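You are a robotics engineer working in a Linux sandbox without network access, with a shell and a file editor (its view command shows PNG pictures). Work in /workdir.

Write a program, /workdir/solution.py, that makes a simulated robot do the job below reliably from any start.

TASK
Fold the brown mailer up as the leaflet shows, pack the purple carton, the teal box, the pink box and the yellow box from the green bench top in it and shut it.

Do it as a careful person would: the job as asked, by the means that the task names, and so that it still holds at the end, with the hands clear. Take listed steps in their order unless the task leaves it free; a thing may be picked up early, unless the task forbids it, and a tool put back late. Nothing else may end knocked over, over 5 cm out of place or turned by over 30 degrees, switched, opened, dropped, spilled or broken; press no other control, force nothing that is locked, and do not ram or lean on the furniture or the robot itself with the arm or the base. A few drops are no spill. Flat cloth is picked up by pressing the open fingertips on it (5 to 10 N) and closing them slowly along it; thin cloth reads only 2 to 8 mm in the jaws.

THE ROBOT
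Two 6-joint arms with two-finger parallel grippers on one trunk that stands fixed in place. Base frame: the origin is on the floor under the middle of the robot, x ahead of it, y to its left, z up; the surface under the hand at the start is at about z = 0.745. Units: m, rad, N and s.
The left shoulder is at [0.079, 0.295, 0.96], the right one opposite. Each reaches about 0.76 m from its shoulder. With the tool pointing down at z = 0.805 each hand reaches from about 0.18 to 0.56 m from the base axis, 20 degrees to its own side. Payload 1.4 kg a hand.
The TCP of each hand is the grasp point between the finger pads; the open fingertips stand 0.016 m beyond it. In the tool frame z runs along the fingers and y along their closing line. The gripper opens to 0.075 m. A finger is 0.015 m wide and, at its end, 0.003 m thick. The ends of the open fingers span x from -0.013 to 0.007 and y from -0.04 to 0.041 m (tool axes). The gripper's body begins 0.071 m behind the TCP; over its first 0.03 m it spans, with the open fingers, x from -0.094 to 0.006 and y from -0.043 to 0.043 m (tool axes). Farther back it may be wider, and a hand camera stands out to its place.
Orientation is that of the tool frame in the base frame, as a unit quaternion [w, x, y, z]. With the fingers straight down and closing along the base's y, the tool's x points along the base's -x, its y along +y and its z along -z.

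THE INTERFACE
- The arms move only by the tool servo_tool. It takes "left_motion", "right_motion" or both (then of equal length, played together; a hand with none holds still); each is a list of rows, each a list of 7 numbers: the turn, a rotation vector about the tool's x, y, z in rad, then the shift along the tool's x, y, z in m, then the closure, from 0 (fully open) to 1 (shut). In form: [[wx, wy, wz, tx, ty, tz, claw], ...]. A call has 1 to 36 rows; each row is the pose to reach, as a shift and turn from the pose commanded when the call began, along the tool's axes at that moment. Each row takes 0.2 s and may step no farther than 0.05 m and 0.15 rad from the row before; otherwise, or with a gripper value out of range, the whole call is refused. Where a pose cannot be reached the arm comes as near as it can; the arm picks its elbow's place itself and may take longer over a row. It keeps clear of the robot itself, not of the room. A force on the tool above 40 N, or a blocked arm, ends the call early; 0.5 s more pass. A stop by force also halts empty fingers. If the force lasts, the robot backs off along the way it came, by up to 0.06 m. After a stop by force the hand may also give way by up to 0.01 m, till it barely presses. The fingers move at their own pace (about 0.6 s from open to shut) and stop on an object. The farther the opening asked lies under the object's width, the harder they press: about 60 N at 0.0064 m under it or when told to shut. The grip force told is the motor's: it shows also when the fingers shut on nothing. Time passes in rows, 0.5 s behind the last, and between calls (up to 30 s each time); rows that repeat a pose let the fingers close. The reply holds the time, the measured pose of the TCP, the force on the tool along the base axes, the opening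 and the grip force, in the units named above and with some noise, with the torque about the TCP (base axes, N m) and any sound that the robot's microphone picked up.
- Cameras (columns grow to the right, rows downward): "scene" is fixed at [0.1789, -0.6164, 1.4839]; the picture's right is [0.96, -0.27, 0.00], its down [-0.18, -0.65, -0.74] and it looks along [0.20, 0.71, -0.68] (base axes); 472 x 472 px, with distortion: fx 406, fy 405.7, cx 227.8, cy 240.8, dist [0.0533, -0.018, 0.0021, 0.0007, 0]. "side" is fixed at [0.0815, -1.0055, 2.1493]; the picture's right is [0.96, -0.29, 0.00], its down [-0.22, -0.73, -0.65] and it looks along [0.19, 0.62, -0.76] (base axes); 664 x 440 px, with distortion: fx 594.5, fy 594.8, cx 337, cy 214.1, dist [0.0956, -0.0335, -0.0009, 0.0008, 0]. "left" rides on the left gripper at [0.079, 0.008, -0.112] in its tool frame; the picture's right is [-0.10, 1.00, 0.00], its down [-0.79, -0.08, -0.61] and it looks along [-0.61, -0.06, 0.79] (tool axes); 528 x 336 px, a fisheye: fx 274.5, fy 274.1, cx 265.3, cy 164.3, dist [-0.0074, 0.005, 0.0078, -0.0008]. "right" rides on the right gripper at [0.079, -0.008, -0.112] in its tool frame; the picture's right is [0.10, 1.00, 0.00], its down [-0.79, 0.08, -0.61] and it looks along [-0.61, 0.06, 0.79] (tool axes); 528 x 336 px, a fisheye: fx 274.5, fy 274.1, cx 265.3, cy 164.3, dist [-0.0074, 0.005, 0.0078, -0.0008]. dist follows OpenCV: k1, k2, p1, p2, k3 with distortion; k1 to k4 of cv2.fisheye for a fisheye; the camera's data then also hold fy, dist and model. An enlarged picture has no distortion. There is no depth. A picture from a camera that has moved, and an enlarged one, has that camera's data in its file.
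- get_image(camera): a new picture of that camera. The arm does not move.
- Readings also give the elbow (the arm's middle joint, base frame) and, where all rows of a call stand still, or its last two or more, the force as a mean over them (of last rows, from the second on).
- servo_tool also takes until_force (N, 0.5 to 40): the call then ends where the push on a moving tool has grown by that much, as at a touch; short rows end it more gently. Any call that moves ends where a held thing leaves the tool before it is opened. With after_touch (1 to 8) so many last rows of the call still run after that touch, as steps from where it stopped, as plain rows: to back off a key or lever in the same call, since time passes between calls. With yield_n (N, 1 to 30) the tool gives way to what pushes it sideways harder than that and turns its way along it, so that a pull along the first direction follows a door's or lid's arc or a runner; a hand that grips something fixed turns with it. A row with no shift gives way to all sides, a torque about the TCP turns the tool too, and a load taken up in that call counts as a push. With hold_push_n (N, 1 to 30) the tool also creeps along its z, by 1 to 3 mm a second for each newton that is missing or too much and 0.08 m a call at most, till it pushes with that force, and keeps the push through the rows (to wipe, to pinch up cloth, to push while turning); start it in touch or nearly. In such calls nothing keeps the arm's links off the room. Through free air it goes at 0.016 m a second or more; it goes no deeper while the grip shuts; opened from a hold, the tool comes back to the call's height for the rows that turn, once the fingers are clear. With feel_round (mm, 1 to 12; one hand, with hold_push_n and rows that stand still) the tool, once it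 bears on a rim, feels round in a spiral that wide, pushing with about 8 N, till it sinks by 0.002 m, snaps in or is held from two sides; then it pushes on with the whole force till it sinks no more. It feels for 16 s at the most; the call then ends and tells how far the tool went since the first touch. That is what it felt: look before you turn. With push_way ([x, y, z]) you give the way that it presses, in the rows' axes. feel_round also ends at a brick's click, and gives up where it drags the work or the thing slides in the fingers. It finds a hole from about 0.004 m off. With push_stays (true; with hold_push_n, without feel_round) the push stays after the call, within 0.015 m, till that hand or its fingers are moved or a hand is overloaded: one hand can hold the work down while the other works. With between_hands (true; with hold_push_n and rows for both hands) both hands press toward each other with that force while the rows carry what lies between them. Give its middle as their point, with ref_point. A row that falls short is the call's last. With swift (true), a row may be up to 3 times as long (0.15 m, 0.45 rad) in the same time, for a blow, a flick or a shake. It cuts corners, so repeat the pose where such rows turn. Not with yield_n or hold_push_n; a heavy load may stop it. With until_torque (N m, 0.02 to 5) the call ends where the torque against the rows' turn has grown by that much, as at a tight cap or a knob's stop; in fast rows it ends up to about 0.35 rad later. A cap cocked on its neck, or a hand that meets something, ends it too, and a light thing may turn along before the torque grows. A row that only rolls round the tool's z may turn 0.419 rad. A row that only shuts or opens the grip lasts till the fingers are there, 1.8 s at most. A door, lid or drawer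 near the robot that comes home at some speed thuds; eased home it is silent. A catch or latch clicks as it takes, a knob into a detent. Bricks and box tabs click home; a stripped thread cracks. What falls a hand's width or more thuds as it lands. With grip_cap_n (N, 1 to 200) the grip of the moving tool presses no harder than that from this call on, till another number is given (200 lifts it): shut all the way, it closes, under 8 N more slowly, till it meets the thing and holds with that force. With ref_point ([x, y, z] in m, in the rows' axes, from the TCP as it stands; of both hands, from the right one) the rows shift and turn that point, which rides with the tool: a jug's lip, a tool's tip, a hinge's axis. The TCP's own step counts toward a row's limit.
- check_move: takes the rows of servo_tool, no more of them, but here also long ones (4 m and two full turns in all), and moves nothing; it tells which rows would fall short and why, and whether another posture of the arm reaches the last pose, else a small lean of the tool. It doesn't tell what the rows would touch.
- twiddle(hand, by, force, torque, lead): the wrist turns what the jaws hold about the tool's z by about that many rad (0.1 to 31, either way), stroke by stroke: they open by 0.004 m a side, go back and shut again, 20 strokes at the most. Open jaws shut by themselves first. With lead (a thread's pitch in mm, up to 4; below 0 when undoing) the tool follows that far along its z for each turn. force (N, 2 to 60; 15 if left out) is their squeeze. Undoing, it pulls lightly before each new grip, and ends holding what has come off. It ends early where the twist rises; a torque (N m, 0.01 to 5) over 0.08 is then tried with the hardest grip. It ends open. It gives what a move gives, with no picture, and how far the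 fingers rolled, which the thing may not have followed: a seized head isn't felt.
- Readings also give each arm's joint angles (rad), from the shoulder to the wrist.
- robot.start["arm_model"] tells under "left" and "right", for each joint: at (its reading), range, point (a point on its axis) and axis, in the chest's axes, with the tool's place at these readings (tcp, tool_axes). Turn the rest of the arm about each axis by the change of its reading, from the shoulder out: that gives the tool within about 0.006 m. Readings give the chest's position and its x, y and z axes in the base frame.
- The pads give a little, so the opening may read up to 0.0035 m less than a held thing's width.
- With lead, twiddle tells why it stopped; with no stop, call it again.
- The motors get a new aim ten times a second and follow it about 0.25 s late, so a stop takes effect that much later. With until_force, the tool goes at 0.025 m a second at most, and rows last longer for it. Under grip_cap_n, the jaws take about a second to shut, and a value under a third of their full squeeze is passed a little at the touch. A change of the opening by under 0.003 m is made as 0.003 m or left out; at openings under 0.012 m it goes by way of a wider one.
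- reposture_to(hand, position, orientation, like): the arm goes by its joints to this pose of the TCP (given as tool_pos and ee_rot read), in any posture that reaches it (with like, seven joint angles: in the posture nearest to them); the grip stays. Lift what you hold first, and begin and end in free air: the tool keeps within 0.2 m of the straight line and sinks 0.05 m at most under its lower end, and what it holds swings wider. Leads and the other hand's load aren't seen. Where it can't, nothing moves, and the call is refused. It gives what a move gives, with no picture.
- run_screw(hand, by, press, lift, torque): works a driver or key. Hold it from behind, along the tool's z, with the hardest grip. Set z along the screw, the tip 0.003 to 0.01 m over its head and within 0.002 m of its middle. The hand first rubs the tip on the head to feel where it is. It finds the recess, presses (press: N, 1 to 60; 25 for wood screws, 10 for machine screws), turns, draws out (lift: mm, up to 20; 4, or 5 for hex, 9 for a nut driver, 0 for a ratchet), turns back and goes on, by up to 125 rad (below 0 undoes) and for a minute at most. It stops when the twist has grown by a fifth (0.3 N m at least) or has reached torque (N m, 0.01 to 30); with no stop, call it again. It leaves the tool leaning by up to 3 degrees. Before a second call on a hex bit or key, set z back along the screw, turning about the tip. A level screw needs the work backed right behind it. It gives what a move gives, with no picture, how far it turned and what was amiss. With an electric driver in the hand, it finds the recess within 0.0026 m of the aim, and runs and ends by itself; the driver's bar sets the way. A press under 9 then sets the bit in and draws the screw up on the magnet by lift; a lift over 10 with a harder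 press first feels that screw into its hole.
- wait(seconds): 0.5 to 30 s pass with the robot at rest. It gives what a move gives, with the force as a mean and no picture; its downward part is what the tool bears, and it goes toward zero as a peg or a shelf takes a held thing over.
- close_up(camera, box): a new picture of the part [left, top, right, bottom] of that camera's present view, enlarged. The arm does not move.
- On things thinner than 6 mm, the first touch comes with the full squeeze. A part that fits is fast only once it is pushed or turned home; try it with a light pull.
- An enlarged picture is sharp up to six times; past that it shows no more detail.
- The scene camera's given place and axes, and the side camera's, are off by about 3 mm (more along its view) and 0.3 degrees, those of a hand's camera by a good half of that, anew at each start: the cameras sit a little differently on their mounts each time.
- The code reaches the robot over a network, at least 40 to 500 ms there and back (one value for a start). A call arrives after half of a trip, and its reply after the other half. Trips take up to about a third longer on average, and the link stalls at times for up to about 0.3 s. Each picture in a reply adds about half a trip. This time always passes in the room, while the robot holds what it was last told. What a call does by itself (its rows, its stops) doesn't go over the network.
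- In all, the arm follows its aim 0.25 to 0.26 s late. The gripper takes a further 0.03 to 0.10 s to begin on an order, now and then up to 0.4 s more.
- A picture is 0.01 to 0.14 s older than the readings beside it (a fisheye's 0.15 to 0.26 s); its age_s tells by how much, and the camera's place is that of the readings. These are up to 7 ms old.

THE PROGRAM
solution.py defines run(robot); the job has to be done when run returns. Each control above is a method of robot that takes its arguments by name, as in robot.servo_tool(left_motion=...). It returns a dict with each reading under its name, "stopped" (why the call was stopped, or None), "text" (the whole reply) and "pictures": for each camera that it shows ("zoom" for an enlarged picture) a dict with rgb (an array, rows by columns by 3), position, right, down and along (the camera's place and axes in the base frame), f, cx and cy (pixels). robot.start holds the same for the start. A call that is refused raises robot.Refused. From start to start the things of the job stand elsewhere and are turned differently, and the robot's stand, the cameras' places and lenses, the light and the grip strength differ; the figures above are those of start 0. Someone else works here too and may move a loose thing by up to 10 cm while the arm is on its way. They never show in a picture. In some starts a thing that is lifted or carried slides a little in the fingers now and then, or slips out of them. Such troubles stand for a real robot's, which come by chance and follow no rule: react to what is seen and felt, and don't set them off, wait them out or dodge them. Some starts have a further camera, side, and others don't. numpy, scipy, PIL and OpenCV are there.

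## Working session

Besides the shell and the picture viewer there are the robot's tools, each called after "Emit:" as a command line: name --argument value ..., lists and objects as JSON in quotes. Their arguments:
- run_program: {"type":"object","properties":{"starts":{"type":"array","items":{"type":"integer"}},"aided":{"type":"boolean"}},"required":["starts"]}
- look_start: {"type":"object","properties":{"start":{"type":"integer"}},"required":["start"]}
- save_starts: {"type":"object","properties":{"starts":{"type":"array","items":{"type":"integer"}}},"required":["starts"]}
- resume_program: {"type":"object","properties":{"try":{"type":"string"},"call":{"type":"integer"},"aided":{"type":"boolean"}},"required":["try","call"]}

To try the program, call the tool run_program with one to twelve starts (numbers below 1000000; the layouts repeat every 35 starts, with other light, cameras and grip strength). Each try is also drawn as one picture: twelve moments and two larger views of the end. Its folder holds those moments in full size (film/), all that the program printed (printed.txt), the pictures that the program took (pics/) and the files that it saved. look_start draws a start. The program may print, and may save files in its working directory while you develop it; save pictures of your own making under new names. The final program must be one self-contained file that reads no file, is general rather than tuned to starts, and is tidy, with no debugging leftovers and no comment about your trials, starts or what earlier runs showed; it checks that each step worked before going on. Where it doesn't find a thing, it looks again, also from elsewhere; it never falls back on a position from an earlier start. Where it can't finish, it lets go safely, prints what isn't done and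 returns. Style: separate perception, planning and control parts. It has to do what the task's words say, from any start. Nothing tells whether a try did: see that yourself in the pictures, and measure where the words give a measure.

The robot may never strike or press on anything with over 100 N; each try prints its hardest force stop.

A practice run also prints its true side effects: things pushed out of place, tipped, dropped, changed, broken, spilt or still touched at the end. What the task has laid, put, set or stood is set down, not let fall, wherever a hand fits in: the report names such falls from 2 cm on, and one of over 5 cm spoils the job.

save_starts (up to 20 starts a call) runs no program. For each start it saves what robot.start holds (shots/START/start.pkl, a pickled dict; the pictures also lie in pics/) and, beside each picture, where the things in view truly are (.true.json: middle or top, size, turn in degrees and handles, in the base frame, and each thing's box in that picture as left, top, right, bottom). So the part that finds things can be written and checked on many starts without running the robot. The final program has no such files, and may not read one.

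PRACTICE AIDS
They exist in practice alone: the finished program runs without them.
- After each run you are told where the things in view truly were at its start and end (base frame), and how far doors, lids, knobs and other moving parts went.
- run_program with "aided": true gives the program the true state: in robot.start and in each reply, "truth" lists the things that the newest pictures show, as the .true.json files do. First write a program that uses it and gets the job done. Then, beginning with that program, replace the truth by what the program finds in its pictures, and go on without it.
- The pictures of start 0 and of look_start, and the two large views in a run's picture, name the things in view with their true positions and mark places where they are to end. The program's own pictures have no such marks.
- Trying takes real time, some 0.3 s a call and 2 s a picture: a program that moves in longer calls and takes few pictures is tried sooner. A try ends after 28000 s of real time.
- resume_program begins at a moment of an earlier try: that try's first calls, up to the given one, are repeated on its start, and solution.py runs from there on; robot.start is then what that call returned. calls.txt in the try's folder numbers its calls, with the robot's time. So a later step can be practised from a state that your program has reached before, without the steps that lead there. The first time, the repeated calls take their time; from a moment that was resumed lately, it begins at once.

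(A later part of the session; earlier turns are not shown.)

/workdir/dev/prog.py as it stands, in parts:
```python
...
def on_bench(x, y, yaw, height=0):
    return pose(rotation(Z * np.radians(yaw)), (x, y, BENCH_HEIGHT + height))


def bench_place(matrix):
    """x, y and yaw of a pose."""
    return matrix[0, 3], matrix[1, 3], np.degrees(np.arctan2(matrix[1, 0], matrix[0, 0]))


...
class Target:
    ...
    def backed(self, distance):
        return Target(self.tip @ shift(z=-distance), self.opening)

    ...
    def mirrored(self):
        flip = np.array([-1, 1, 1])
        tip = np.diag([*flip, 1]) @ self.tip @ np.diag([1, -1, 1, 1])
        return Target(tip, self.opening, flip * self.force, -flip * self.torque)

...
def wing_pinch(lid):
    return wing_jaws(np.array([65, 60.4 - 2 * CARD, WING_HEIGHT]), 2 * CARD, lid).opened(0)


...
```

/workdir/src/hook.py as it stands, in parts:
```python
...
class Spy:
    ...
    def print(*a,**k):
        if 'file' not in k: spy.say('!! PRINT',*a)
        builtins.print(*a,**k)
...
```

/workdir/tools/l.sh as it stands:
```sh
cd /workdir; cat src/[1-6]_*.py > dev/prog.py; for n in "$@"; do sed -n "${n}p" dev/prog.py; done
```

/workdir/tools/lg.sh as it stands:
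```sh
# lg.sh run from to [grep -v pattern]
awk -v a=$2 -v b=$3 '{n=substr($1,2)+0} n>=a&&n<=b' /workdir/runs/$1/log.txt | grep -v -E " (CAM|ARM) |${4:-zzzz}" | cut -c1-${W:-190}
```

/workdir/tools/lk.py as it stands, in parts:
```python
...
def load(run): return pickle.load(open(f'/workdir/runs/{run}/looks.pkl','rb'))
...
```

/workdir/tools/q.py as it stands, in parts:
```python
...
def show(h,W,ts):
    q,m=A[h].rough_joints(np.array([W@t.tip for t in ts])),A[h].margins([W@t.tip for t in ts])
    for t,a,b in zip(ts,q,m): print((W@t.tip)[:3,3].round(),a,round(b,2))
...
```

```bash
cd /workdir; grep -n -A45 "^class Bench" src/2_models.py; W=170 sh tools/lg.sh 081_start32 150 232 | grep -E "M\(|LOOK|push_front|STEP|BENCH"; grep BENCH runs/081_start*/log.txt; for s in 2 5 10 12 15 16 18 22 23 26 27 32; do grep -E "M\(" runs/081_start$s/log.txt | awk '/lift_front_edge|stroke|slide/' | grep -o "M([^)]*)" | tail -1; done
```

```text
234:class Bench:
235-    """The room on the bench. A window sill stands out over its left end."""
236-
237-    SILL_DEPTH, SILL_UNDERSIDE = 62, 855
238-
239-    def __init__(self, front, back, left):
240-        self.front, self.back, self.left = front, back, left
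241-        aside = float(np.clip(left - 570, -100, 0))
242-        self.parking_row = 440 + aside
243-        # Where the mailer lies for each job. At first it is turned, so that its lid keeps clear of the leaflet.
244-        self.for_front = on_bench(np.clip(back - 265, 372, 385), 40 + aside / 3, -42)
245-        self.for_back = on_bench(np.clip(back - 265, 372, 385), 40 + aside, -42)
246-        self.for_ears = on_bench(373, 0, -90)
247-        self.for_right_side = on_bench(395, 0, -90)
248-        self.for_left_side = on_bench(395, aside, -90)
249-        self.for_packing = on_bench(387, 0, -90)
250-        self.for_lid = on_bench(404, 0, -90)
251-
252-
253-BOX_SIZES = {"purple carton": (82, 28, 28), "teal box": (56, 40, 16), "pink box": (62, 42, 17),
254-             "yellow box": (52, 38, 16)}
255-
256-
#154 242s LOOK stroke d(-0.0 1.0 -0.4)  mis 0.003 0.1s 
#157 251s stroke l(-100 -36 1)e(-1 1 -0)F(2 -3 -8) r(135 74 1)e(6 0 -1)F(-0 4 -8) | M(332 61 2 -68 0)
#164 257s LOOK stroke d(0.1 0.8 -0.6)  mis 0.003 0.1s 
#167 265s stroke l(-132 60 1)e(-1 -5 0)F(2 -3 -8) r(117 43 1)e(2 1 -0)F(1 3 -8) | M(365 46 1 -46 0)
#174 271s LOOK stroke d(0.8 0.1 -0.2)  mis 0.002 0.1s 
#189 297s LOOK raise_front_wall d(1.4 0.1 -0.4) f=11/12 mis 0.003 0.3s 
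#190 302s push_front_wall l(-25 32 25)e(-5 -3 -2) r(236 -329 185)e(-1 -1 -0) | 
#191 304s push_front_wall l(-25 32 1)e(0 -0 -0)F(0 0 -14) | 
#194 311s !! failed push_front_wall an arm fell short
#205 327s LOOK raise_front_wall d(0.2 -0.8 -0.5) f=12/12 mis 0.004 0.2s 
#208 336s stroke l(-105 162 1)e(0 1 1)F(-0 4 -8) r(91 -65 1)e(-3 -6 1)F(3 2 -8) | M(374 46 2 -44 0)
#215 342s LOOK stroke d(1.2 -0.8 0.0)  mis 0.003 0.1s 
#221 356s lift_front_edge l(61 -95 -1)e(4 -5 4)F(0 0 -18)R(-2 -2 24) | f=5 M(372 43 2 -44 0)
#230 368s LOOK raise_front_wall d(0.3 -0.8 -0.5) f=13/15 mis 0.003 0.3s 
#231 373s push_front_wall l(-25 32 25)e(-6 -2 -2) r(218 -343 185)e(-2 -1 -2) | 
#232 376s push_front_wall l(-25 32 1)e(0 -1 0)F(0 0 -14) | 
runs/081_start10/log.txt:#65 76s BENCH (225 735 545)
runs/081_start12/log.txt:#64 72s BENCH (290 785 540)
runs/081_start15/log.txt:#66 73s BENCH (285 780 540)
runs/081_start16/log.txt:#65 85s BENCH (145 630 640)
runs/081_start18/log.txt:#67 87s BENCH (180 670 500)
runs/081_start2/log.txt:#64 71s BENCH (235 735 540)
runs/081_start22/log.txt:#66 76s BENCH (280 785 490)
runs/081_start23/log.txt:#65 70s BENCH (145 625 590)
runs/081_start26/log.txt:#66 73s BENCH (148 630 550)
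runs/081_start27/log.txt:#66 78s BENCH (145 625 600)
runs/081_start32/log.txt:#67 76s BENCH (155 645 585)
runs/081_start5/log.txt:#64 79s BENCH (145 630 535)
M(390 38 1 -42 0)
M(372 34 2 -44 0)
M(393 30 2 -44 0)
M(383 39 1 -46 0)
M(393 43 2 -43 0)
M(368 41 1 -47 0)
M(394 14 2 -42 0)
M(398 14 2 -45 0)
M(362 40 2 -47 0)
M(373 28 1 -45 0)
M(385 40 1 -40 0)
M(372 43 2 -44 0)
```

```bash
cd /workdir; cat tools/q.py | head -60; sed -n 1,110p src/2_models.py; grep -n "#577\|#578" runs/081_start32/calls.txt | cut -c1-300
```

```text
import sys,pickle; sys.path.insert(0,'/workdir/dev')
from prog import *
import prog
np.set_printoptions(precision=2,suppress=True,linewidth=200)
S=pickle.load(open('/workdir/shots/0/start.pkl','rb'));A={h:Arm(h,S) for h in HANDS}
def show(h,W,ts):
    q,m=A[h].rough_joints(np.array([W@t.tip for t in ts])),A[h].margins([W@t.tip for t in ts])
    for t,a,b in zip(ts,q,m): print((W@t.tip)[:3,3].round(),a,round(b,2))
import rig as OLD
from arm import Kin
KIN={h:Kin(S['arm_model'][h]) for h in HANDS}
def stats(h,ts,W=np.eye(4)):
    q,m=A[h].rough_joints(np.array([W@t.tip for t in ts])),A[h].margins([W@t.tip for t in ts])
    body=min(OLD.body_gap(KIN[h],a,(t.opening or 0)/1000) for a,t in zip(q,ts))
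    low=min(((lambda p,r:((p[:,2]-r)*1000-745)[np.r_[0:18,23:len(p)]].min())(*OLD.hull(KIN[h],a,0))) for a in q)
    return f'm {m.min():.2f}@{m.argmin()} body {body:.0f} low {low:.0f}'
def arms(L,R,W=np.eye(4)):
    q={h:A[h].rough_joints(np.array([W@t.tip for t in ts])) for h,ts in (('left',L),('right',R))}
    n=max(len(L),len(R))
    return round(min(OLD.clearance(KIN,{h:q[h][min(i,len(q[h])-1)] for h in HANDS},{'left':(L[min(i,len(L)-1)].opening or 0)/1000,'right':(R[min(i,len(R)-1)].opening or 0)/1000}) for i in range(n)))
# ======================================================================================
# Models: the arms, the mailer and the boxes
# ======================================================================================

HANDS = ("left", "right")
OTHER = {"left": "right", "right": "left"}
SIDE = {"left": -1, "right": 1}         # along the mailer's x when it faces the robot
WIDEST = 75.0
TIP = shift(-1, 0, 16)                  # from the TCP to the middle of the fingertips
CAMERA_IN_TIP = np.array([80.0, 0, -128])
JOINTS = [0, 1, 3, 4, 5, 6]             # the readings that belong to real joints


class Arm:
    """The kinematics of one arm, with the errors of its readings."""

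    # Joint offsets, sag of three joints, shift and turn of the foot and of the camera's mount, and play.
    ERROR_SIZES = np.array([.02, .03, .03, .08, .03, .04, .05, .08, .1,
                            15, 15, 6, .005, .005, .04, 2, 2, 3, .003, .003, .003, .004, .002, .006])
    GIVE = 0.078                                                    # unread bending, as a share of the lag
    PLAY_LAG = np.array([4, 12, 10, 12, 12, 12]) / 1000             # the lag that takes up the play
    CENTRE = np.array([350.0, 0, 780])

    def __init__(self, hand, start):
        model, chest = start["arm_model"][hand], np.array(start["chest position"])
        self.side = SIDE[hand]
        self.points = (np.array(model["point"])[JOINTS] + chest) * 1000
        self.axes = unit(np.array(model["axis"])[JOINTS])
        self.home = np.array(model["at"])[JOINTS]
        self.low, self.high = np.array(model["range"])[JOINTS].T
        self.low[2] = max(self.low[2], .4)      # the elbow is never stretched out straight
        tool_axes = Rotation.from_matrix(np.array(model["tool_axes"]).T).as_matrix()
        self.home_tip = pose(tool_axes, (model["tcp"] + chest) * 1000) @ TIP
        self.shoulder = np.append(self.points[0, :2], self.points[1, 2])
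        self.errors = np.zeros(len(self.ERROR_SIZES))

    def chain(self, joints):
        """The tip's pose as it is read, and a point on each joint's axis and that axis."""
        moved, points, axes = np.eye(4), [], []
        for point, axis, angle in zip(self.points, self.axes, joints - self.home):
            points.append(carried(moved, point))
            axes.append(moved[:3, :3] @ axis)
            turn = rotation(axis * angle)
            moved = moved @ pose(turn, point - turn @ point)
        return moved @ self.home_tip, np.array(points), np.array(axes)

    def torques(self, joints, force, torque):
        """The joint torques (N mm) that exert a force and a torque at the tip."""
        tip, points, axes = self.chain(joints)
        return np.cross(axes, tip[:3, 3] - points) @ force + axes @ torque

    def sag_load(self, joints):
        """The weight's torque (N m) on the three joints that sag, less its usual value."""
        tip, points, axes = self.chain(joints)
        centres = [points[1:3].mean(0), points[2:4].mean(0), points[4], carried(tip, (-43, 0, -116))]
        torque = np.zeros(6)
        for centre, mass, bearers in zip(centres, (1.4, 1.0, 0.7, 0.9), (2, 3, 4, 6)):
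            lever = (centre - points[:bearers]) / 1000
            torque[:bearers] -= 9.81 * mass * (axes[:bearers, 0] * lever[:, 1] - axes[:bearers, 1] * lever[:, 0])
        return torque[1:4] - (8, 5, 0.8)

    def foot(self, errors):
        axes = rotation(errors[12:15])
        return pose(axes, errors[9:12] + self.CENTRE - axes @ self.CENTRE)

    @staticmethod
    def mount(errors):
        return pose(rotation(errors[18:21]), errors[15:18])

    def unread(self, lag, errors=None):
        """How far the links trail their readings, when these trail their orders by a lag."""
        errors = self.errors if errors is None else errors
        return self.GIVE * lag + errors[[21, 22, 22, 23, 23, 23]] * np.clip(lag / self.PLAY_LAG, -1, 1)

    def true_tip(self, joints, errors=None, load=None):
        errors = self.errors if errors is None else errors
        load = self.sag_load(joints) if load is None else load
        bent = joints + errors[:6] + np.r_[0, errors[6:9] * load / 100, 0, 0]
        return self.foot(errors) @ self.chain(bent)[0]

    def calibrate(self, sightings):
        """Fits the errors to sightings: joint readings, their lag, and the tip's pose as its camera saw it."""
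        loads = [self.sag_load(joints) for joints, _, _ in sightings]

        def misses(errors):
            rows = []
            for (joints, lag, seen), load in zip(sightings, loads):
                miss = inverse(seen) @ self.true_tip(joints - self.unread(lag, errors), errors, load) @ self.mount(errors)
                rows.append(np.r_[miss[:3, 3], 200 * cv2.Rodrigues(miss[:3, :3])[0].ravel()])
            return np.array(rows)

        self.errors = least_squares(lambda errors: np.r_[misses(errors).ravel() * 2, errors / self.ERROR_SIZES],
                                    self.errors, x_scale=self.ERROR_SIZES, method="lm", xtol=1e-3).x
        return length(misses(self.errors))

    def rough_joints(self, tips):
        """Joint angles for many tip poses, in closed form."""
        axes, along = tips[:, :3, :3], tips[:, :3, 2]
        wrist = tips[:, :3, 3] + axes @ (-43, 0, -182.3) - self.shoulder
        swing = np.arctan2(wrist[:, 1], wrist[:, 0])
        outward = np.column_stack([np.cos(swing), np.sin(swing), 0 * swing])
        sideways = np.arcsin(np.clip((along * np.cross(Z, outward)).sum(1), -1, 1))
        pitch = np.arctan2(-along[:, 2], (along * outward).sum(1))
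        pitch = np.where(pitch < -1.6, pitch + 2 * np.pi, pitch)
        out, up = length(wrist[:, :2]) - 20 - 74 * np.cos(pitch), wrist[:, 2] + 74 * np.sin(pitch)
        upper, lower, crank = 264.0, np.hypot(245, 60), np.arctan2(60, 245)
        bend = np.arccos(np.clip((out ** 2 + up ** 2 - upper ** 2 - lower ** 2) / (2 * upper * lower), -1, 1))
        lift = np.arctan2(out, up) - np.arctan2(lower * np.sin(bend), upper + lower * np.cos(bend))
        unrolled = -np.sin(pitch)[:, None] * outward - np.cos(pitch)[:, None] * Z
        roll = np.arctan2((axes[:, :, 0] * np.cross(along, unrolled)).sum(1), (axes[:, :, 0] * unrolled).sum(1))
```

```bash
cd /workdir; sed -n 110,150p src/2_models.py; sh tools/l.sh; cat > /tmp/a.py <<'E'
import sys; sys.path.insert(0,'/workdir/tools'); sys.path.insert(0,'/workdir/dev')
from q import *
print(A['left'].low,A['left'].high)
for W in (on_bench(404,0,-90),on_bench(415,0,-90),on_bench(415,0,-86),on_bench(415,0,-94),on_bench(395,10,-86)):
    print(bench_place(W))
    ts=[wing_pinch(l).mirrored() for l in (0,42,50,65)]
    ts+= [ts[-1].backed(45),ts[-1].backed(80)]
    show('left',W,ts)
import pickle
f=pickle.load(open('/workdir/runs/081_start32/fric.pkl','rb'))
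for h,way,lag,j,hold,who in f:
    if who in('guide_tuck',) : print(h,way,lag,j)
for s in (2,5,10,12,15,16,18,22,23,26,27):
  f=pickle.load(open(f'/workdir/runs/081_start{s}/fric.pkl','rb'))
  print(s,[(j,(j+lag)) for h,way,lag,j,hold,who in f if who=='guide_tuck' and h=='left'][0])
E
python3 /tmp/a.py
```

```text
        roll = np.arctan2((axes[:, :, 0] * np.cross(along, unrolled)).sum(1), (axes[:, :, 0] * unrolled).sum(1))
        return np.column_stack([self.side * swing, lift, bend + crank, pitch - lift - bend - crank + np.pi / 2,
                                np.pi / 2 - self.side * sideways, self.side * roll])

    def margins(self, tips):
        """For many tip poses, how far the joints keep from their limits."""
        joints = self.rough_joints(inverse(self.foot(self.errors)) @ np.array(tips)) - self.errors[:6]
        return np.minimum(joints - self.low, self.high - joints).min(1)

    def halfway(self, first, second):
        """A pose between two others, with the wrist turned the way that its joints allow."""
        joints = self.rough_joints(np.array([first, second])).mean(0)
        return pose(self.chain(joints)[0][:3, :3], between(first, second, .5)[:3, 3])

    def joints_for(self, tip):
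        """The joint readings at which the fingertips truly are at a pose."""
        asked = tip
        for _ in range(3):
            joints = self.rough_joints(asked[None])[0]
            reached = self.true_tip(joints)
            asked = tip @ inverse(reached) @ asked
        joints = np.clip(self.rough_joints(asked[None])[0], self.low, self.high)
        if length((self.true_tip(joints) - tip)[:3, 3]) > 30:
            raise Failed("a pose is out of reach")
        return joints


CARD = 2.8


def mailer_panels():
    """Each panel's parent, its outline in the flat blank, and a point and the axis of its hinge."""
    ear = [(95, 62.4), (146, 62.4), (150, 66.4), (150, 109.3), (125.3, 123.2), (95, 125.6)]
    panels = {
        "base": (None, [(-98.2, -59), (98.2, -59), (98.2, 59), (-98.2, 59)], None, None),
        "front": ("base", [(-95, -127), (-11, -127), (-9.5, -121.5), (-5.5, -117.5), (0, -116), (5.5, -117.5),
                           (9.5, -121.5), (11, -127), (95, -127), (95, -59), (-95, -59)], -59 * Y, -X),
        "back": ("base", [(-95, 59), (95, 59), (95, 127), (-95, 127)], 59 * Y, X),
        "lid": ("back", [(-87.4, 127), (87.4, 127), (87.4, 242), (-87.4, 242)], 127 * Y, X),
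        "tuck": ("lid", [(-82.6, 242), (82.6, 242), (82.6, 283), (81, 291), (76.5, 298), (70, 302.3), (62, 304),
                         (-62, 304), (-70, 302.3), (-76.5, 298), (-81, 291), (-82.6, 283)], 242 * Y, X),
[-2.5831 -1.5359  0.4    -1.5359  0.0349 -2.0595] [3.0194 2.0595 3.0543 1.5359 3.1067 2.0595]
(np.float64(404.0), np.float64(0.0), np.float64(-90.0))
[462.  65. 867.] [ 0.2014  0.5865  1.8048  0.2906  0.4312 -1.0718] 0.4
[427.  65. 853.] [ 0.2716  0.4476  2.4962 -0.8564  0.5989 -1.2093] 0.56
[422.  65. 847.] [ 0.2858  0.5216  2.572  -1.1011  0.6289 -1.2576] 0.43
[415.  65. 835.] [ 0.296   0.6074  2.6078 -1.2596  0.6442 -1.2742] 0.28
[402. 107. 845.] [ 0.1563  0.4973  2.698  -1.151   0.517  -1.3801] 0.36
[391. 139. 853.] [ 0.0319  0.3897  2.7366 -0.9541  0.4098 -1.5227] 0.32
(np.float64(415.0), np.float64(0.0), np.float64(-90.0))
[473.  65. 867.] [ 0.1961  0.6225  1.7419  0.3278  0.4289 -1.0831] 0.39
[438.  65. 853.] [ 0.2623  0.4684  2.4492 -0.8235  0.5908 -1.2176] 0.56
[433.  65. 847.] [ 0.2756  0.5361  2.5266 -1.0643  0.6196 -1.2649] 0.47
[426.  65. 835.] [ 0.285   0.6158  2.5636 -1.2181  0.634  -1.2811] 0.32
[413. 107. 845.] [ 0.15    0.5084  2.6526 -1.1115  0.5114 -1.386 ] 0.4
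[402. 139. 853.] [ 0.0305  0.4071  2.6911 -0.9242  0.4087 -1.5246] 0.36
(np.float64(415.0), np.float64(0.0), np.float64(-86.0))
[468.  69. 867.] [ 0.1951  0.5569  1.875   0.1348  0.4627 -0.9441] 0.43
[433.  66. 853.] [ 0.2879  0.454   2.5169 -0.9384  0.675  -1.1413] 0.54
[428.  66. 847.] [ 0.3067  0.5317  2.5865 -1.1702  0.7125 -1.2009] 0.37
[422.  66. 835.] [ 0.32    0.6199  2.6188 -1.3238  0.7318 -1.2215] 0.21
[405. 106. 845.] [ 0.1872  0.5172  2.7278 -1.2686  0.6082 -1.2998] 0.27
[393. 138. 853.] [ 0.0653  0.4159  2.789  -1.1428  0.4983 -1.4003] 0.27
(np.float64(415.0), np.float64(0.0), np.float64(-94.0))
[477.  61. 867.] [ 0.1996  0.6993  1.591   0.5413  0.4043 -1.2354] 0.37
[442.  63. 853.] [ 0.2417  0.486   2.3728 -0.6864  0.5143 -1.3095] 0.48
[437.  64. 847.] [ 0.2501  0.543   2.459  -0.9385  0.5341 -1.3425] 0.5
[431.  64. 835.] [ 0.256   0.6138  2.5011 -1.0932  0.5437 -1.3538] 0.44
[420. 107. 845.] [ 0.1213  0.5056  2.5662 -0.9242  0.4262 -1.4958] 0.39
[412. 140. 853.] [ 0.0058  0.4121  2.5752 -0.6608  0.335  -1.6881] 0.3
(np.float64(395.0), np.float64(10.0), np.float64(-86.0))
[448.  79. 867.] [ 0.1796  0.4938  1.9742  0.1252  0.4545 -0.9736] 0.42
[413.  76. 853.] [ 0.274   0.409   2.6087 -0.9773  0.6625 -1.1514] 0.45
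[408.  76. 847.] [ 0.2935  0.5015  2.6777 -1.2255  0.7003 -1.2084] 0.31
[402.  76. 835.] [ 0.3075  0.6046  2.7086 -1.3935  0.7201 -1.2279] 0.14
[385. 116. 845.] [ 0.1608  0.4957  2.8131 -1.3169  0.5841 -1.3186] 0.22
[373. 148. 853.] [ 0.0252  0.377   2.8664 -1.1438  0.4632 -1.4427] 0.19
left [ 1.  1.  1. -1.  1.  1.] [ 0.0061  0.0197  0.0113 -0.016   0.0101  0.0435] [ 0.304  0.614  2.665 -1.379  0.644 -1.269]
2 (array([ 0.318,  0.618,  2.644, -1.382,  0.684, -1.278]), array([ 0.3265,  0.6426,  2.6557, -1.4002,  0.6999, -1.2338]))
5 (array([ 0.3  ,  0.644,  2.527, -1.199,  0.63 , -1.323]), array([ 0.3058,  0.6627,  2.5339, -1.209 ,  0.6406, -1.2752]))
10 (array([ 0.295,  0.656,  2.489, -1.127,  0.595, -1.353]), array([ 0.3041,  0.677 ,  2.5028, -1.1423,  0.6065, -1.3092]))
12 (array([ 0.351,  0.618,  2.646, -1.415,  0.66 , -1.304]), array([ 0.357 ,  0.6373,  2.6556, -1.4221,  0.6665, -1.2636]))
15 (array([ 0.319,  0.63 ,  2.606, -1.342,  0.66 , -1.311]), array([ 0.3273,  0.6498,  2.6181, -1.3577,  0.6716, -1.2736]))
16 (array([ 0.314,  0.63 ,  2.527, -1.173,  0.653, -1.332]), array([ 0.3235,  0.6595,  2.5364, -1.1954,  0.6592, -1.2951]))
18 (array([ 0.337,  0.656,  2.513, -1.211,  0.716, -1.199]), array([ 0.3447,  0.6731,  2.5224, -1.2113,  0.7121, -1.1677]))
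22 (array([ 0.298,  0.665,  2.501, -1.192,  0.614, -1.321]), array([ 0.308 ,  0.6837,  2.5167, -1.2071,  0.6248, -1.2842]))
23 (array([ 0.33 ,  0.646,  2.588, -1.342,  0.686, -1.241]), array([ 0.3395,  0.6573,  2.5951, -1.3382,  0.7065, -1.1991]))
26 (array([ 0.314,  0.654,  2.52 , -1.182,  0.607, -1.25 ]), array([ 0.3216,  0.6745,  2.5293, -1.1919,  0.622 , -1.207 ]))
27 (array([ 0.368,  0.667,  2.559, -1.312,  0.757, -1.358]), array([ 0.3781,  0.686 ,  2.569 , -1.314 ,  0.7675, -1.3197]))
```

```bash
cd /workdir; head -3 runs/081_start32/calls.txt | cut -c1-300; sed -n 576,583p runs/081_start32/calls.txt | cut -c1-400; grep -h "can't take" runs/0[5-8]*/log.txt | cut -c1-200 | tail; grep -c "" runs/081_start32/calls.txt
```

```text
1 2.3 s servo_tool
2 3.1 s reposture_to
3 3.9 s reposture_to
576 1048.7 s servo_tool
577 1051.6 s servo_tool
578 1053.3 s servo_tool
579 1054.2 s reposture_to
580 1055.0 s reposture_to
581 1055.8 s servo_tool
582 1057.4 s servo_tool
583 1062.1 s servo_tool
#445 845s !! right hand out of reach, approached as far as the arm can: row 1 (row 1: the arm can't take that pose from this posture; short by 0.0 m and 0.07 rad)
#626 1109s !! left hand out of reach, approached as far as the arm can: row 1 (row 1: the arm can't take that pose from this posture; short by 0.0 m and 0.052 rad)
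#565 1141s !! left hand out of reach, approached as far as the arm can: row 1 (row 1: the arm can't take that pose from this posture; short by 0.0 m and 0.052 rad)
#667 1384s !! left hand out of reach, approached as far as the arm can: row 1 (row 1: the arm can't take that pose from this posture; short by 0.0 m and 0.07 rad)
#578 1053s !! left hand out of reach, approached as far as the arm can: row 1 (row 1: the arm can't take that pose from this posture; short by 0.0 m and 0.052 rad)
600
```

```bash
cd /workdir; for f in $(grep -l "can't take" runs/0[5-8]*/log.txt); do echo $f; grep -B2 -A2 "can't take" $f | cut -c1-200; done; grep -n "def body_gap" -A25 dev/rig.py | head -70; grep -n "def clearance" -A16 dev/rig.py
```

```text
runs/075_start1/log.txt
#443 841s lock_side r(95 -14 9)e(-2 -5 -4)F(0 0 -21)w9.1R(1 3 24) | 
#444 843s lock_side r(93 -19 5)e(0 2 0)w8.8 | 
#445 845s !! right hand out of reach, approached as far as the arm can: row 1 (row 1: the arm can't take that pose from this posture; short by 0.0 m and 0.07 rad)
#447 847s !! failed lock_side an arm fell short
#447 847s !! PRINT Trying again: an arm fell short.
runs/076_start0/log.txt
#624 1107s !! PRINT Trying again: the tuck does not go in.
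#625 1108s let_go l(-65 -12 97)e(-0 3 6) r(200 -31 163)e(-1 2 5) | 
#626 1109s !! left hand out of reach, approached as far as the arm can: row 1 (row 1: the arm can't take that pose from this posture; short by 0.0 m and 0.052 rad)
#628 1111s !! failed let_go an arm fell short
#628 1111s !! PRINT Stopped in fold the lid's flaps and shut it: an arm fell short
runs/076_start20/log.txt
#563 1138s !! PRINT Trying again: the tuck does not go in.
#564 1139s let_go l(-65 -12 97)e(0 2 6) r(200 -32 166)e(-1 1 4) | 
#565 1141s !! left hand out of reach, approached as far as the arm can: row 1 (row 1: the arm can't take that pose from this posture; short by 0.0 m and 0.052 rad)
#567 1143s !! failed let_go an arm fell short
#567 1143s !! PRINT Stopped in fold the lid's flaps and shut it: an arm fell short
runs/076_start9/log.txt
#665 1381s !! PRINT Trying again: the tuck does not go in.
#666 1382s let_go l(-65 6 126)e(-1 -7 -9)r(-4 1 -0) r(200 -15 191)e(3 3 -3) | 
#667 1384s !! left hand out of reach, approached as far as the arm can: row 1 (row 1: the arm can't take that pose from this posture; short by 0.0 m and 0.07 rad)
#669 1386s !! failed let_go an arm fell short
#669 1386s !! PRINT Stopped in fold the lid's flaps and shut it: an arm fell short
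runs/081_start32/log.txt
#576 1049s fold_tuck l(-61 23 108)e(1 -2 -5)F(0 0 -2)w5.6 r(30 -13 118)e(2 1 -4)F(-0 0 -5)w48.4 | tuck=115
#577 1052s guide_tuck l(-60 9 85)e(-0 1 1) r(30 -26 86)e(3 0 1)F(-0 1 -6) | lid=64 Lwing=163
#578 1053s !! left hand out of reach, approached as far as the arm can: row 1 (row 1: the arm can't take that pose from this posture; short by 0.0 m and 0.052 rad)
#580 1055s !! failed guide_tuck an arm fell short
#580 1055s !! PRINT Trying again: an arm fell short.
108:def body_gap(k,q,w):
109-    p,r=hull(k,q,w);e=np.maximum(p[:,[0,2]]-[.175,.885],0);d=(np.linalg.norm(e,axis=1)-r).min()
110-    return 1000*min(d,(np.linalg.norm(p[18:]-k.P[1],axis=1)-r[18:]-.075).min())
106:def clearance(kin,q,w):
107-    (a,r),(b,_)=[hull(kin[h],q[h],w[h]) for h in H];return (np.linalg.norm(a[:,None]-b[None],axis=2)-r[:,None]-r[None]).min()*1000
108-def body_gap(k,q,w):
109-    p,r=hull(k,q,w);e=np.maximum(p[:,[0,2]]-[.175,.885],0);d=(np.linalg.norm(e,axis=1)-r).min()
110-    return 1000*min(d,(np.linalg.norm(p[18:]-k.P[1],axis=1)-r[18:]-.075).min())
```

```bash
cd /workdir; W=190 sh tools/lg.sh 081_start15 380 396; grep -E "purple|pu\(" runs/081_start15/log.txt | cut -c1-170 | head -20; sed -n 60,198p src/4_planning.py
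```

```text
#380 702s let_go l(-406 -77 124)e(-5 9 5) | 
#381 704s let_go l(-322 -87 185)e(2 4 -2) | 
#382 705s let_go r(358 -87 185)e(1 2 1) | 
#383 707s travel l(-412 -72 94)e(2 -1 -2) | 
#386 709s BOX purple True (332 413 13) d(1.9 -0.1 -1.6) 
#387 711s pack_box l(-415 -54 11)e(4 -1 -2) | 
#388 712s pack_box l(-415 -54 11)e(1 -1 0) | 
#389 717s pack_box l(-415 -54 11)e(1 -1 1)w26.9 | 
#390 721s lower_in l(-182 18 42)e(3 1 -1)w26.9 | pu(410 182 45 0 21)
#391 724s lower_in r(168 -72 230)e(-0 1 -5) | 
#395 725s LOOK lower_in d(-0.5 -1.7 -0.2)  mis 0.004 0.1s 
#396 729s lower_in r(359 -87 185)e(2 -3 -3) | 
#0 0s == STEP find the mailer and the boxes | M(439 -38 1 -71 0) pu(456 -337 14 129 0) te(633 -226 8 147 0) pi(568 259 8 179 0) ye(545 339 8 110 0)
#75 84s BOX purple True (453 -342 42) d(2.6 -1.2 2.9) 
#99 135s BOX purple True (457 -342 40) d(-0.5 1.3 0.9) 
#102 146s transfer r(-74 -46 28)e(-4 -1 2)w26.9 | pu(370 24 33 31 1)
#103 147s touch_down r(-74 -46 12)e(-5 -2 1)F(0 0 -2)w26.9 | pu(370 24 17 30 0)
#108 157s BOX purple True (368 18 119) d(-1.0 1.7 -1.1) 
#113 170s transfer l(-461 53 36)e(-4 1 -2)w26.9 | pu(339 419 38 105 1)
#114 172s touch_down l(-461 53 9)e(-4 -3 1)F(0 0 -2)w26.9 | pu(336 418 14 105 1)
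#375 697s BOX purple True (332 414 14) d(2.4 -1.0 -1.1) 
#386 709s BOX purple True (332 413 13) d(1.9 -0.1 -1.6) 
#390 721s lower_in l(-182 18 42)e(3 1 -1)w26.9 | pu(410 182 45 0 21)
#397 732s lower_in l(-17 18 99)e(0 -4 -2)w26.9 | pu(-19 12 101 0 21)
#398 734s lower_in l(-6 22 49)e(2 -0 -0)w26.9 | pu(-7 20 52 0 22)
#399 735s touch_down l(-0 24 18)e(0 -3 0)F(0 0 -2)w26.9 | pu(-3 20 21 0 22)
#400 738s leave_box l(-18 -6 96)e(3 0 2) | pu(-5 17 17 2 0)
#406 745s nudge l(0 27 13)e(2 3 4) | M(391 3 1 -90 0) pu(-5 43 17 0 0)


def pushing(panel, angles, x, y, gap, attitude, force):
    """Shut fingers that push on the outer face of a panel."""
    point = np.maximum(behind(panel, angles, x, y, gap), (-np.inf, -np.inf, 7))
    return fingertip(point, attitude).pressing(force * inward(panel, angles))


def pinching(panel, angles, x, y, pointing, face):
    """Jaws on both faces of a panel, pointing along a direction of the blank."""
    along = unit([*pointing, 0])
    axes = np.column_stack([np.cross(face * Z, along), face * Z, along])
    return Target(panel_poses(angles)[panel] @ pose(axes, (x, y, 0)), 0)


# ---- Where to look from (base frame) -------------------------------------------------

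def watching(hand):
    """Beside the work, with the hand's camera on it."""
    return fingertip((315, 15 - SIDE[hand] * 185, 975), (25, -SIDE[hand] * 112, 180), WIDEST)


def resting(hand):
    return fingertip((300, -20 - SIDE[hand] * 340, 930), (0, 180, 180), WIDEST)


def surveying(hand):
    """Places from which one hand sees its half of the bench."""
    return [fingertip((x, -SIDE[hand] * y, z), (lean, -SIDE[hand] * azimuth, 180), WIDEST)
            for x, y, z, lean, azimuth in ((285, 200, 950, -15, 180), (470, 160, 955, 32, 180),
                                           (470, 340, 955, 30, 195), (285, 350, 935, -18, 180))]


def calibrating(hand, blank):
    """Varied postures from which the hand's camera sees the flat blank."""
    x, y = np.clip(blank[:2, 3], (350, -50), (420, 80))
    side = -SIDE[hand]
    postures = [(0, 150, 900, 0, 0, 0), (100, 140, 840, -.5, -.3, 1.4), (-20, 170, 830, -.6, 0, 1.5),
                (60, 120, 830, 0, -.5, .7), (-30, 130, 850, 0, 0, -.1), (80, 180, 880, -.3, -.6, 0),
                (0, 190, 820, .15, -.1, 1.2), (40, 120, 860, -.7, -.2, .6)]
    return [Target(pose(rotation([rx * side, ry, 0]) @ rotation([0, 0, -rz * side]) @ leaning(0, 180, 180),
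                        (x + dx, y + side * dy, z)), 0) for dx, dy, z, rx, ry, rz in postures]


# ---- Moving the boxes ----------------------------------------------------------------

RELAY = (370, 15)           # where the right hand leaves a box for the left
HOVER = 85
# Balls around the open hand: x, y, z from the fingertips, and the radius.
HAND_HULL = np.array([(0, 38, 0, 6), (0, -38, 0, 6), (0, 50, -82, 14), (0, -50, -82, 14), (-85, 35, -94, 14),
                      (-85, -35, -94, 14), (89, 0, -126, 18), (-44, 0, -160, 42), (-44, 0, -200, 48)], float)


def box_grasp(box, lean, azimuth):
    """The tip's pose in a box's frame, with level jaws that lean toward an azimuth."""
    axes = leaning(lean, azimuth, 180)
    height = box.size[2] / 2 - 4 + 5 * abs(sind(lean))
    return pose(axes, np.append(axes[:2, 2] * 6, height))


def box_grasps(box):
    """All ways to take a box, best first: the grasp, the same once the jaws have squared it, its width."""
    choices = [(azimuth, twist, box.size[1], abs(twist)) for azimuth in (0, 180)
               for twist in ((0, -10, 10, -20, 20) if box.size[1] > 30 else (0, -15, 15, -30, 30))]
    if box.size[0] < WIDEST - 10:
        choices += [(azimuth, 0, box.size[0], box.size[0] / 2 - 10) for azimuth in (-90, 90)]
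    grasps = [(cost + .4 * abs(lean - 12), lean, azimuth, twist, width)
              for azimuth, twist, width, cost in choices for lean in (-38, -30, -20, -10, 0, 12, 22, 30, 38)]
    return [(box_grasp(box, lean, azimuth + twist), box_grasp(box, lean, azimuth), width)
            for _, lean, azimuth, twist, width in sorted(grasps)]


def can_stand(arm, tips, bench, others, margin):
    """For many tip poses: does the arm reach them, and the hand miss trunk, sill and other boxes?"""
    centres, radii = tips[:, None, :3, 3] + HAND_HULL[:, :3] @ tips[:, :3, :3].swapaxes(1, 2), HAND_HULL[:, 3]
    beside_trunk = np.maximum((centres[..., [0, 2, 2]] - (180, 890, 800)) * (1, 1, -1), 0)
    clear = length(beside_trunk) > radii
    clear &= centres[..., 1] + radii < bench.left - bench.SILL_DEPTH * (centres[..., 2] + radii > bench.SILL_UNDERSIDE)
    for box in others:
        beyond = np.abs(carried(inverse(box.place), centres) - Z * box.size[2] / 2) - box.size / 2
        clear &= length(np.maximum(beyond, 0)) > radii + 6
    return clear.all(1) & (arm.margins(tips) > margin)


def can_take(arm, places, grasp, bench, others, margin):
    """For many places of a box: can the hand come down to this grasp on it?"""
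    tips = np.array(places).reshape(-1, 4, 4) @ grasp
    return np.all([can_stand(arm, tips @ shift(z=-back), bench, others, margin) for back in (0, 40, HOVER)], axis=0)


def plan_transfer(arm, box, bench, others, places):
    """The best grasp that takes a box to one of the places, which come in order of preference."""
    places = np.array(places).reshape(-1, 4, 4)
    turns = np.abs(wrapped(np.degrees(np.arctan2(places[:, 1, 0], places[:, 0, 0])) - bench_place(box.place)[2]))
    plans = []
    for rank, (grasp, squared, width) in enumerate(box_grasps(box)):
        if len(plans) < 12 and can_take(arm, [box.place], grasp, bench, others, .15)[0]:
            for index in np.flatnonzero(can_take(arm, places, squared, bench, others, .15) & (turns < 140))[:20]:
                way = np.array([between(box.place @ squared, places[index] @ squared, share)
                                for share in np.linspace(0, 1, 9)])
                lifted = shift(z=carrying_height(box, places[index], others)) @ way
                if can_stand(arm, shift(z=20) @ way, bench, [], .1).all() and arm.margins(lifted).min() > .1:
                    plans.append((rank + 60 * index / len(places), rank, grasp, squared, width, places[index]))
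                    break
    return min(plans)[2:] if plans else None


def parking_places(arm, box, bench, others):
    """Places at the bench's left end, clear of the folding, from which the box can be packed."""
    row = bench.parking_row
    spots = [(x, row + y) for y in (0, 30, 60, -30, -60) for x in np.arange(max(bench.front + 50, 280), bench.back + 50, 10)
             if (y >= 0 or x > 520)
             and all(length(other.place[:2, 3] - (x, row + y)) > box.radius + other.radius + 5 for other in others)]
    places = [on_bench(x, y, yaw) for x, y in sorted(spots, key=lambda spot: spot[0] + 2 * abs(spot[1] - row))
              for yaw in sorted(range(-165, 181, 15), key=lambda yaw: abs(sind(yaw - 20)))]
    for margin in (.25, .12):
        usable = np.any([can_take(arm, places, grasp, bench, others, margin) for grasp in packing_grasps(box)], axis=0)
        if usable.sum() > 5:
            break
    return list(itertools.compress(places, usable))


def dragging(arm, box):
    """The stroke of shut fingers that press on a far box and draw it nearer."""
    away = unit((box.place[:3, 3] - arm.shoulder) * (1, 1, 0))
    attitude = (52, np.degrees(np.arctan2(-away[1], -away[0])), 90 * arm.side)
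    start = fingertip(box.place[:3, 3] + 4 * away + box.size[2] * Z, attitude)
    return start, start.shifted(*-110 * away).pressing(-2 * away)


def carrying_height(box, place, others):
    """As low as the boxes along the way allow."""
    way = np.linspace(box.place[:2, 3], place[:2, 3], 20)
    return max([15] + [other.size[2] + 10 for other in others
                       if length(way - other.place[:2, 3]).min() < box.radius + other.radius + 25])


# Where each box goes in the mailer: x, y, the way its length runs, and its tilt about the mailer's
# x and y, which keeps the fingers off the walls.
```

```bash
cd /workdir; for s in 2 5 10 12 15 16 18 22 23 26 27 32; do echo "--- $s"; awk '/STEP pack/{p=1} p' runs/081_start$s/log.txt | grep -E "(pi|ye)\(-?[0-9]{1,2} " | sed -E 's/^(#[0-9]+) [0-9]+s ([a-z_]+).*\|/\1 \2/' | grep -oE "^#[0-9]+ [a-z_]+|(pi|ye)\(-?[0-9]{1,2} [^)]*\)" | tr '\n' ' ' | sed -E 's/#[0-9]+ (lower_in|touch_down) (pi|ye)\([^)]*\) //g'; echo; done
```

```text
--- 2
#477 leave_box pi(-59 -19 11 -1 0) #483 nudge pi(-42 -17 11 1 0) #502 leave_box ye(50 -14 11 -1 0) #508 nudge ye(39 -13 11 -5 0) #567 press_lid ye(42 -14 11 -5 0) 
--- 5
#443 leave_box pi(-52 -17 11 -3 0) #451 nudge pi(-42 -17 11 0 0) #470 leave_box ye(51 -20 11 -2 0) #476 nudge ye(41 -18 11 -4 0) #531 guide_tuck pi(-53 -10 11 -5 0) ye(38 -18 11 -5 0) #544 press_lid pi(-50 -9 11 -5 0) 
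--- 10
#462 leave_box pi(-53 -16 11 -1 0) #469 nudge pi(-42 -14 11 0 0) #488 leave_box ye(51 -15 11 -0 0) #495 nudge ye(40 -13 11 -5 0) #536 fold_wings ye(40 -12 14 -5 1) #543 push_over ye(42 -12 11 -4 0) 
--- 12
#464 leave_box pi(-62 -12 11 3 0) #470 nudge pi(-45 -10 11 5 0) #490 leave_box ye(52 -15 11 -1 0) #498 nudge ye(40 -14 11 -5 0) #539 fold_wings ye(39 -14 15 -5 2) #546 push_over ye(40 -15 11 -5 0) 
--- 15
#447 leave_box pi(-54 -20 11 0 0) #455 nudge pi(-43 -20 11 1 0) #490 leave_box ye(49 -18 11 1 0) #499 nudge ye(40 -15 11 -4 0) #515 bring pi(-45 -20 12 -2 0) 
--- 16
#418 leave_box pi(-52 -17 11 -0 0) #426 nudge pi(-40 -15 11 1 0) #445 leave_box ye(51 -15 11 1 0) #452 nudge ye(41 -13 11 -3 0) #487 pinch_wings pi(-43 -16 12 -1 0) #493 fold_wings ye(41 -12 14 -4 1) #500 push_over ye(41 -13 11 -3 0) #507 guide_tuck pi(-46 -15 12 -2 0) 
--- 18
#488 leave_box pi(-55 -14 11 -2 0) #496 nudge pi(-44 -14 11 0 0) #518 leave_box pi(-47 -14 11 -4 0) ye(46 -12 11 -2 0) #527 nudge ye(40 -11 11 -5 0) #568 fold_wings ye(40 -10 14 -4 1) #575 push_over ye(40 -9 11 -4 0) #584 press_lid pi(-50 -15 11 -4 0) 
--- 22
#443 leave_box pi(-54 -16 11 -1 0) #450 nudge pi(-40 -14 11 0 0) #471 leave_box pi(-43 -14 11 -3 0) ye(51 -13 11 0 0) #479 nudge ye(40 -11 11 -5 0) #519 fold_wings ye(39 -11 14 -5 1) #526 push_over ye(40 -10 11 -5 0) 
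--- 23
#442 leave_box pi(-53 -17 11 -0 0) #451 nudge pi(-40 -16 11 1 0) #471 leave_box ye(51 -17 11 0 0) #478 nudge ye(42 -13 11 -4 0) #519 fold_wings ye(42 -14 15 -4 2) #526 push_over ye(42 -14 11 -4 0) 
--- 26
#469 leave_box pi(-54 -16 11 -1 0) #477 nudge pi(-41 -13 11 0 0) #498 leave_box ye(51 -14 11 0 0) #506 nudge ye(40 -13 11 -4 0) #547 fold_wings ye(40 -13 14 -4 1) #554 push_over ye(39 -12 11 -4 0) #560 guide_tuck pi(-43 -15 15 -2 1) ye(40 -16 12 -5 1) #561 guide_tuck pi(-44 -16 11 -1 0) 
--- 27
#424 leave_box pi(-55 -17 11 -2 0) #432 nudge pi(-40 -14 11 0 0) #476 leave_box ye(49 -16 11 2 0) #484 nudge ye(42 -15 11 -2 0) #539 guide_tuck pi(-43 -15 11 1 0) 
--- 32
#489 leave_box pi(-54 -15 11 -1 0) #498 nudge pi(-41 -13 11 2 0) #519 leave_box ye(50 -15 11 0 0) #526 nudge ye(42 -12 11 -4 0) #540 shut pi(-45 -13 12 3 0) #566 fold_wings ye(41 -12 15 -4 2) #573 push_over ye(41 -13 11 -4 0) 
```

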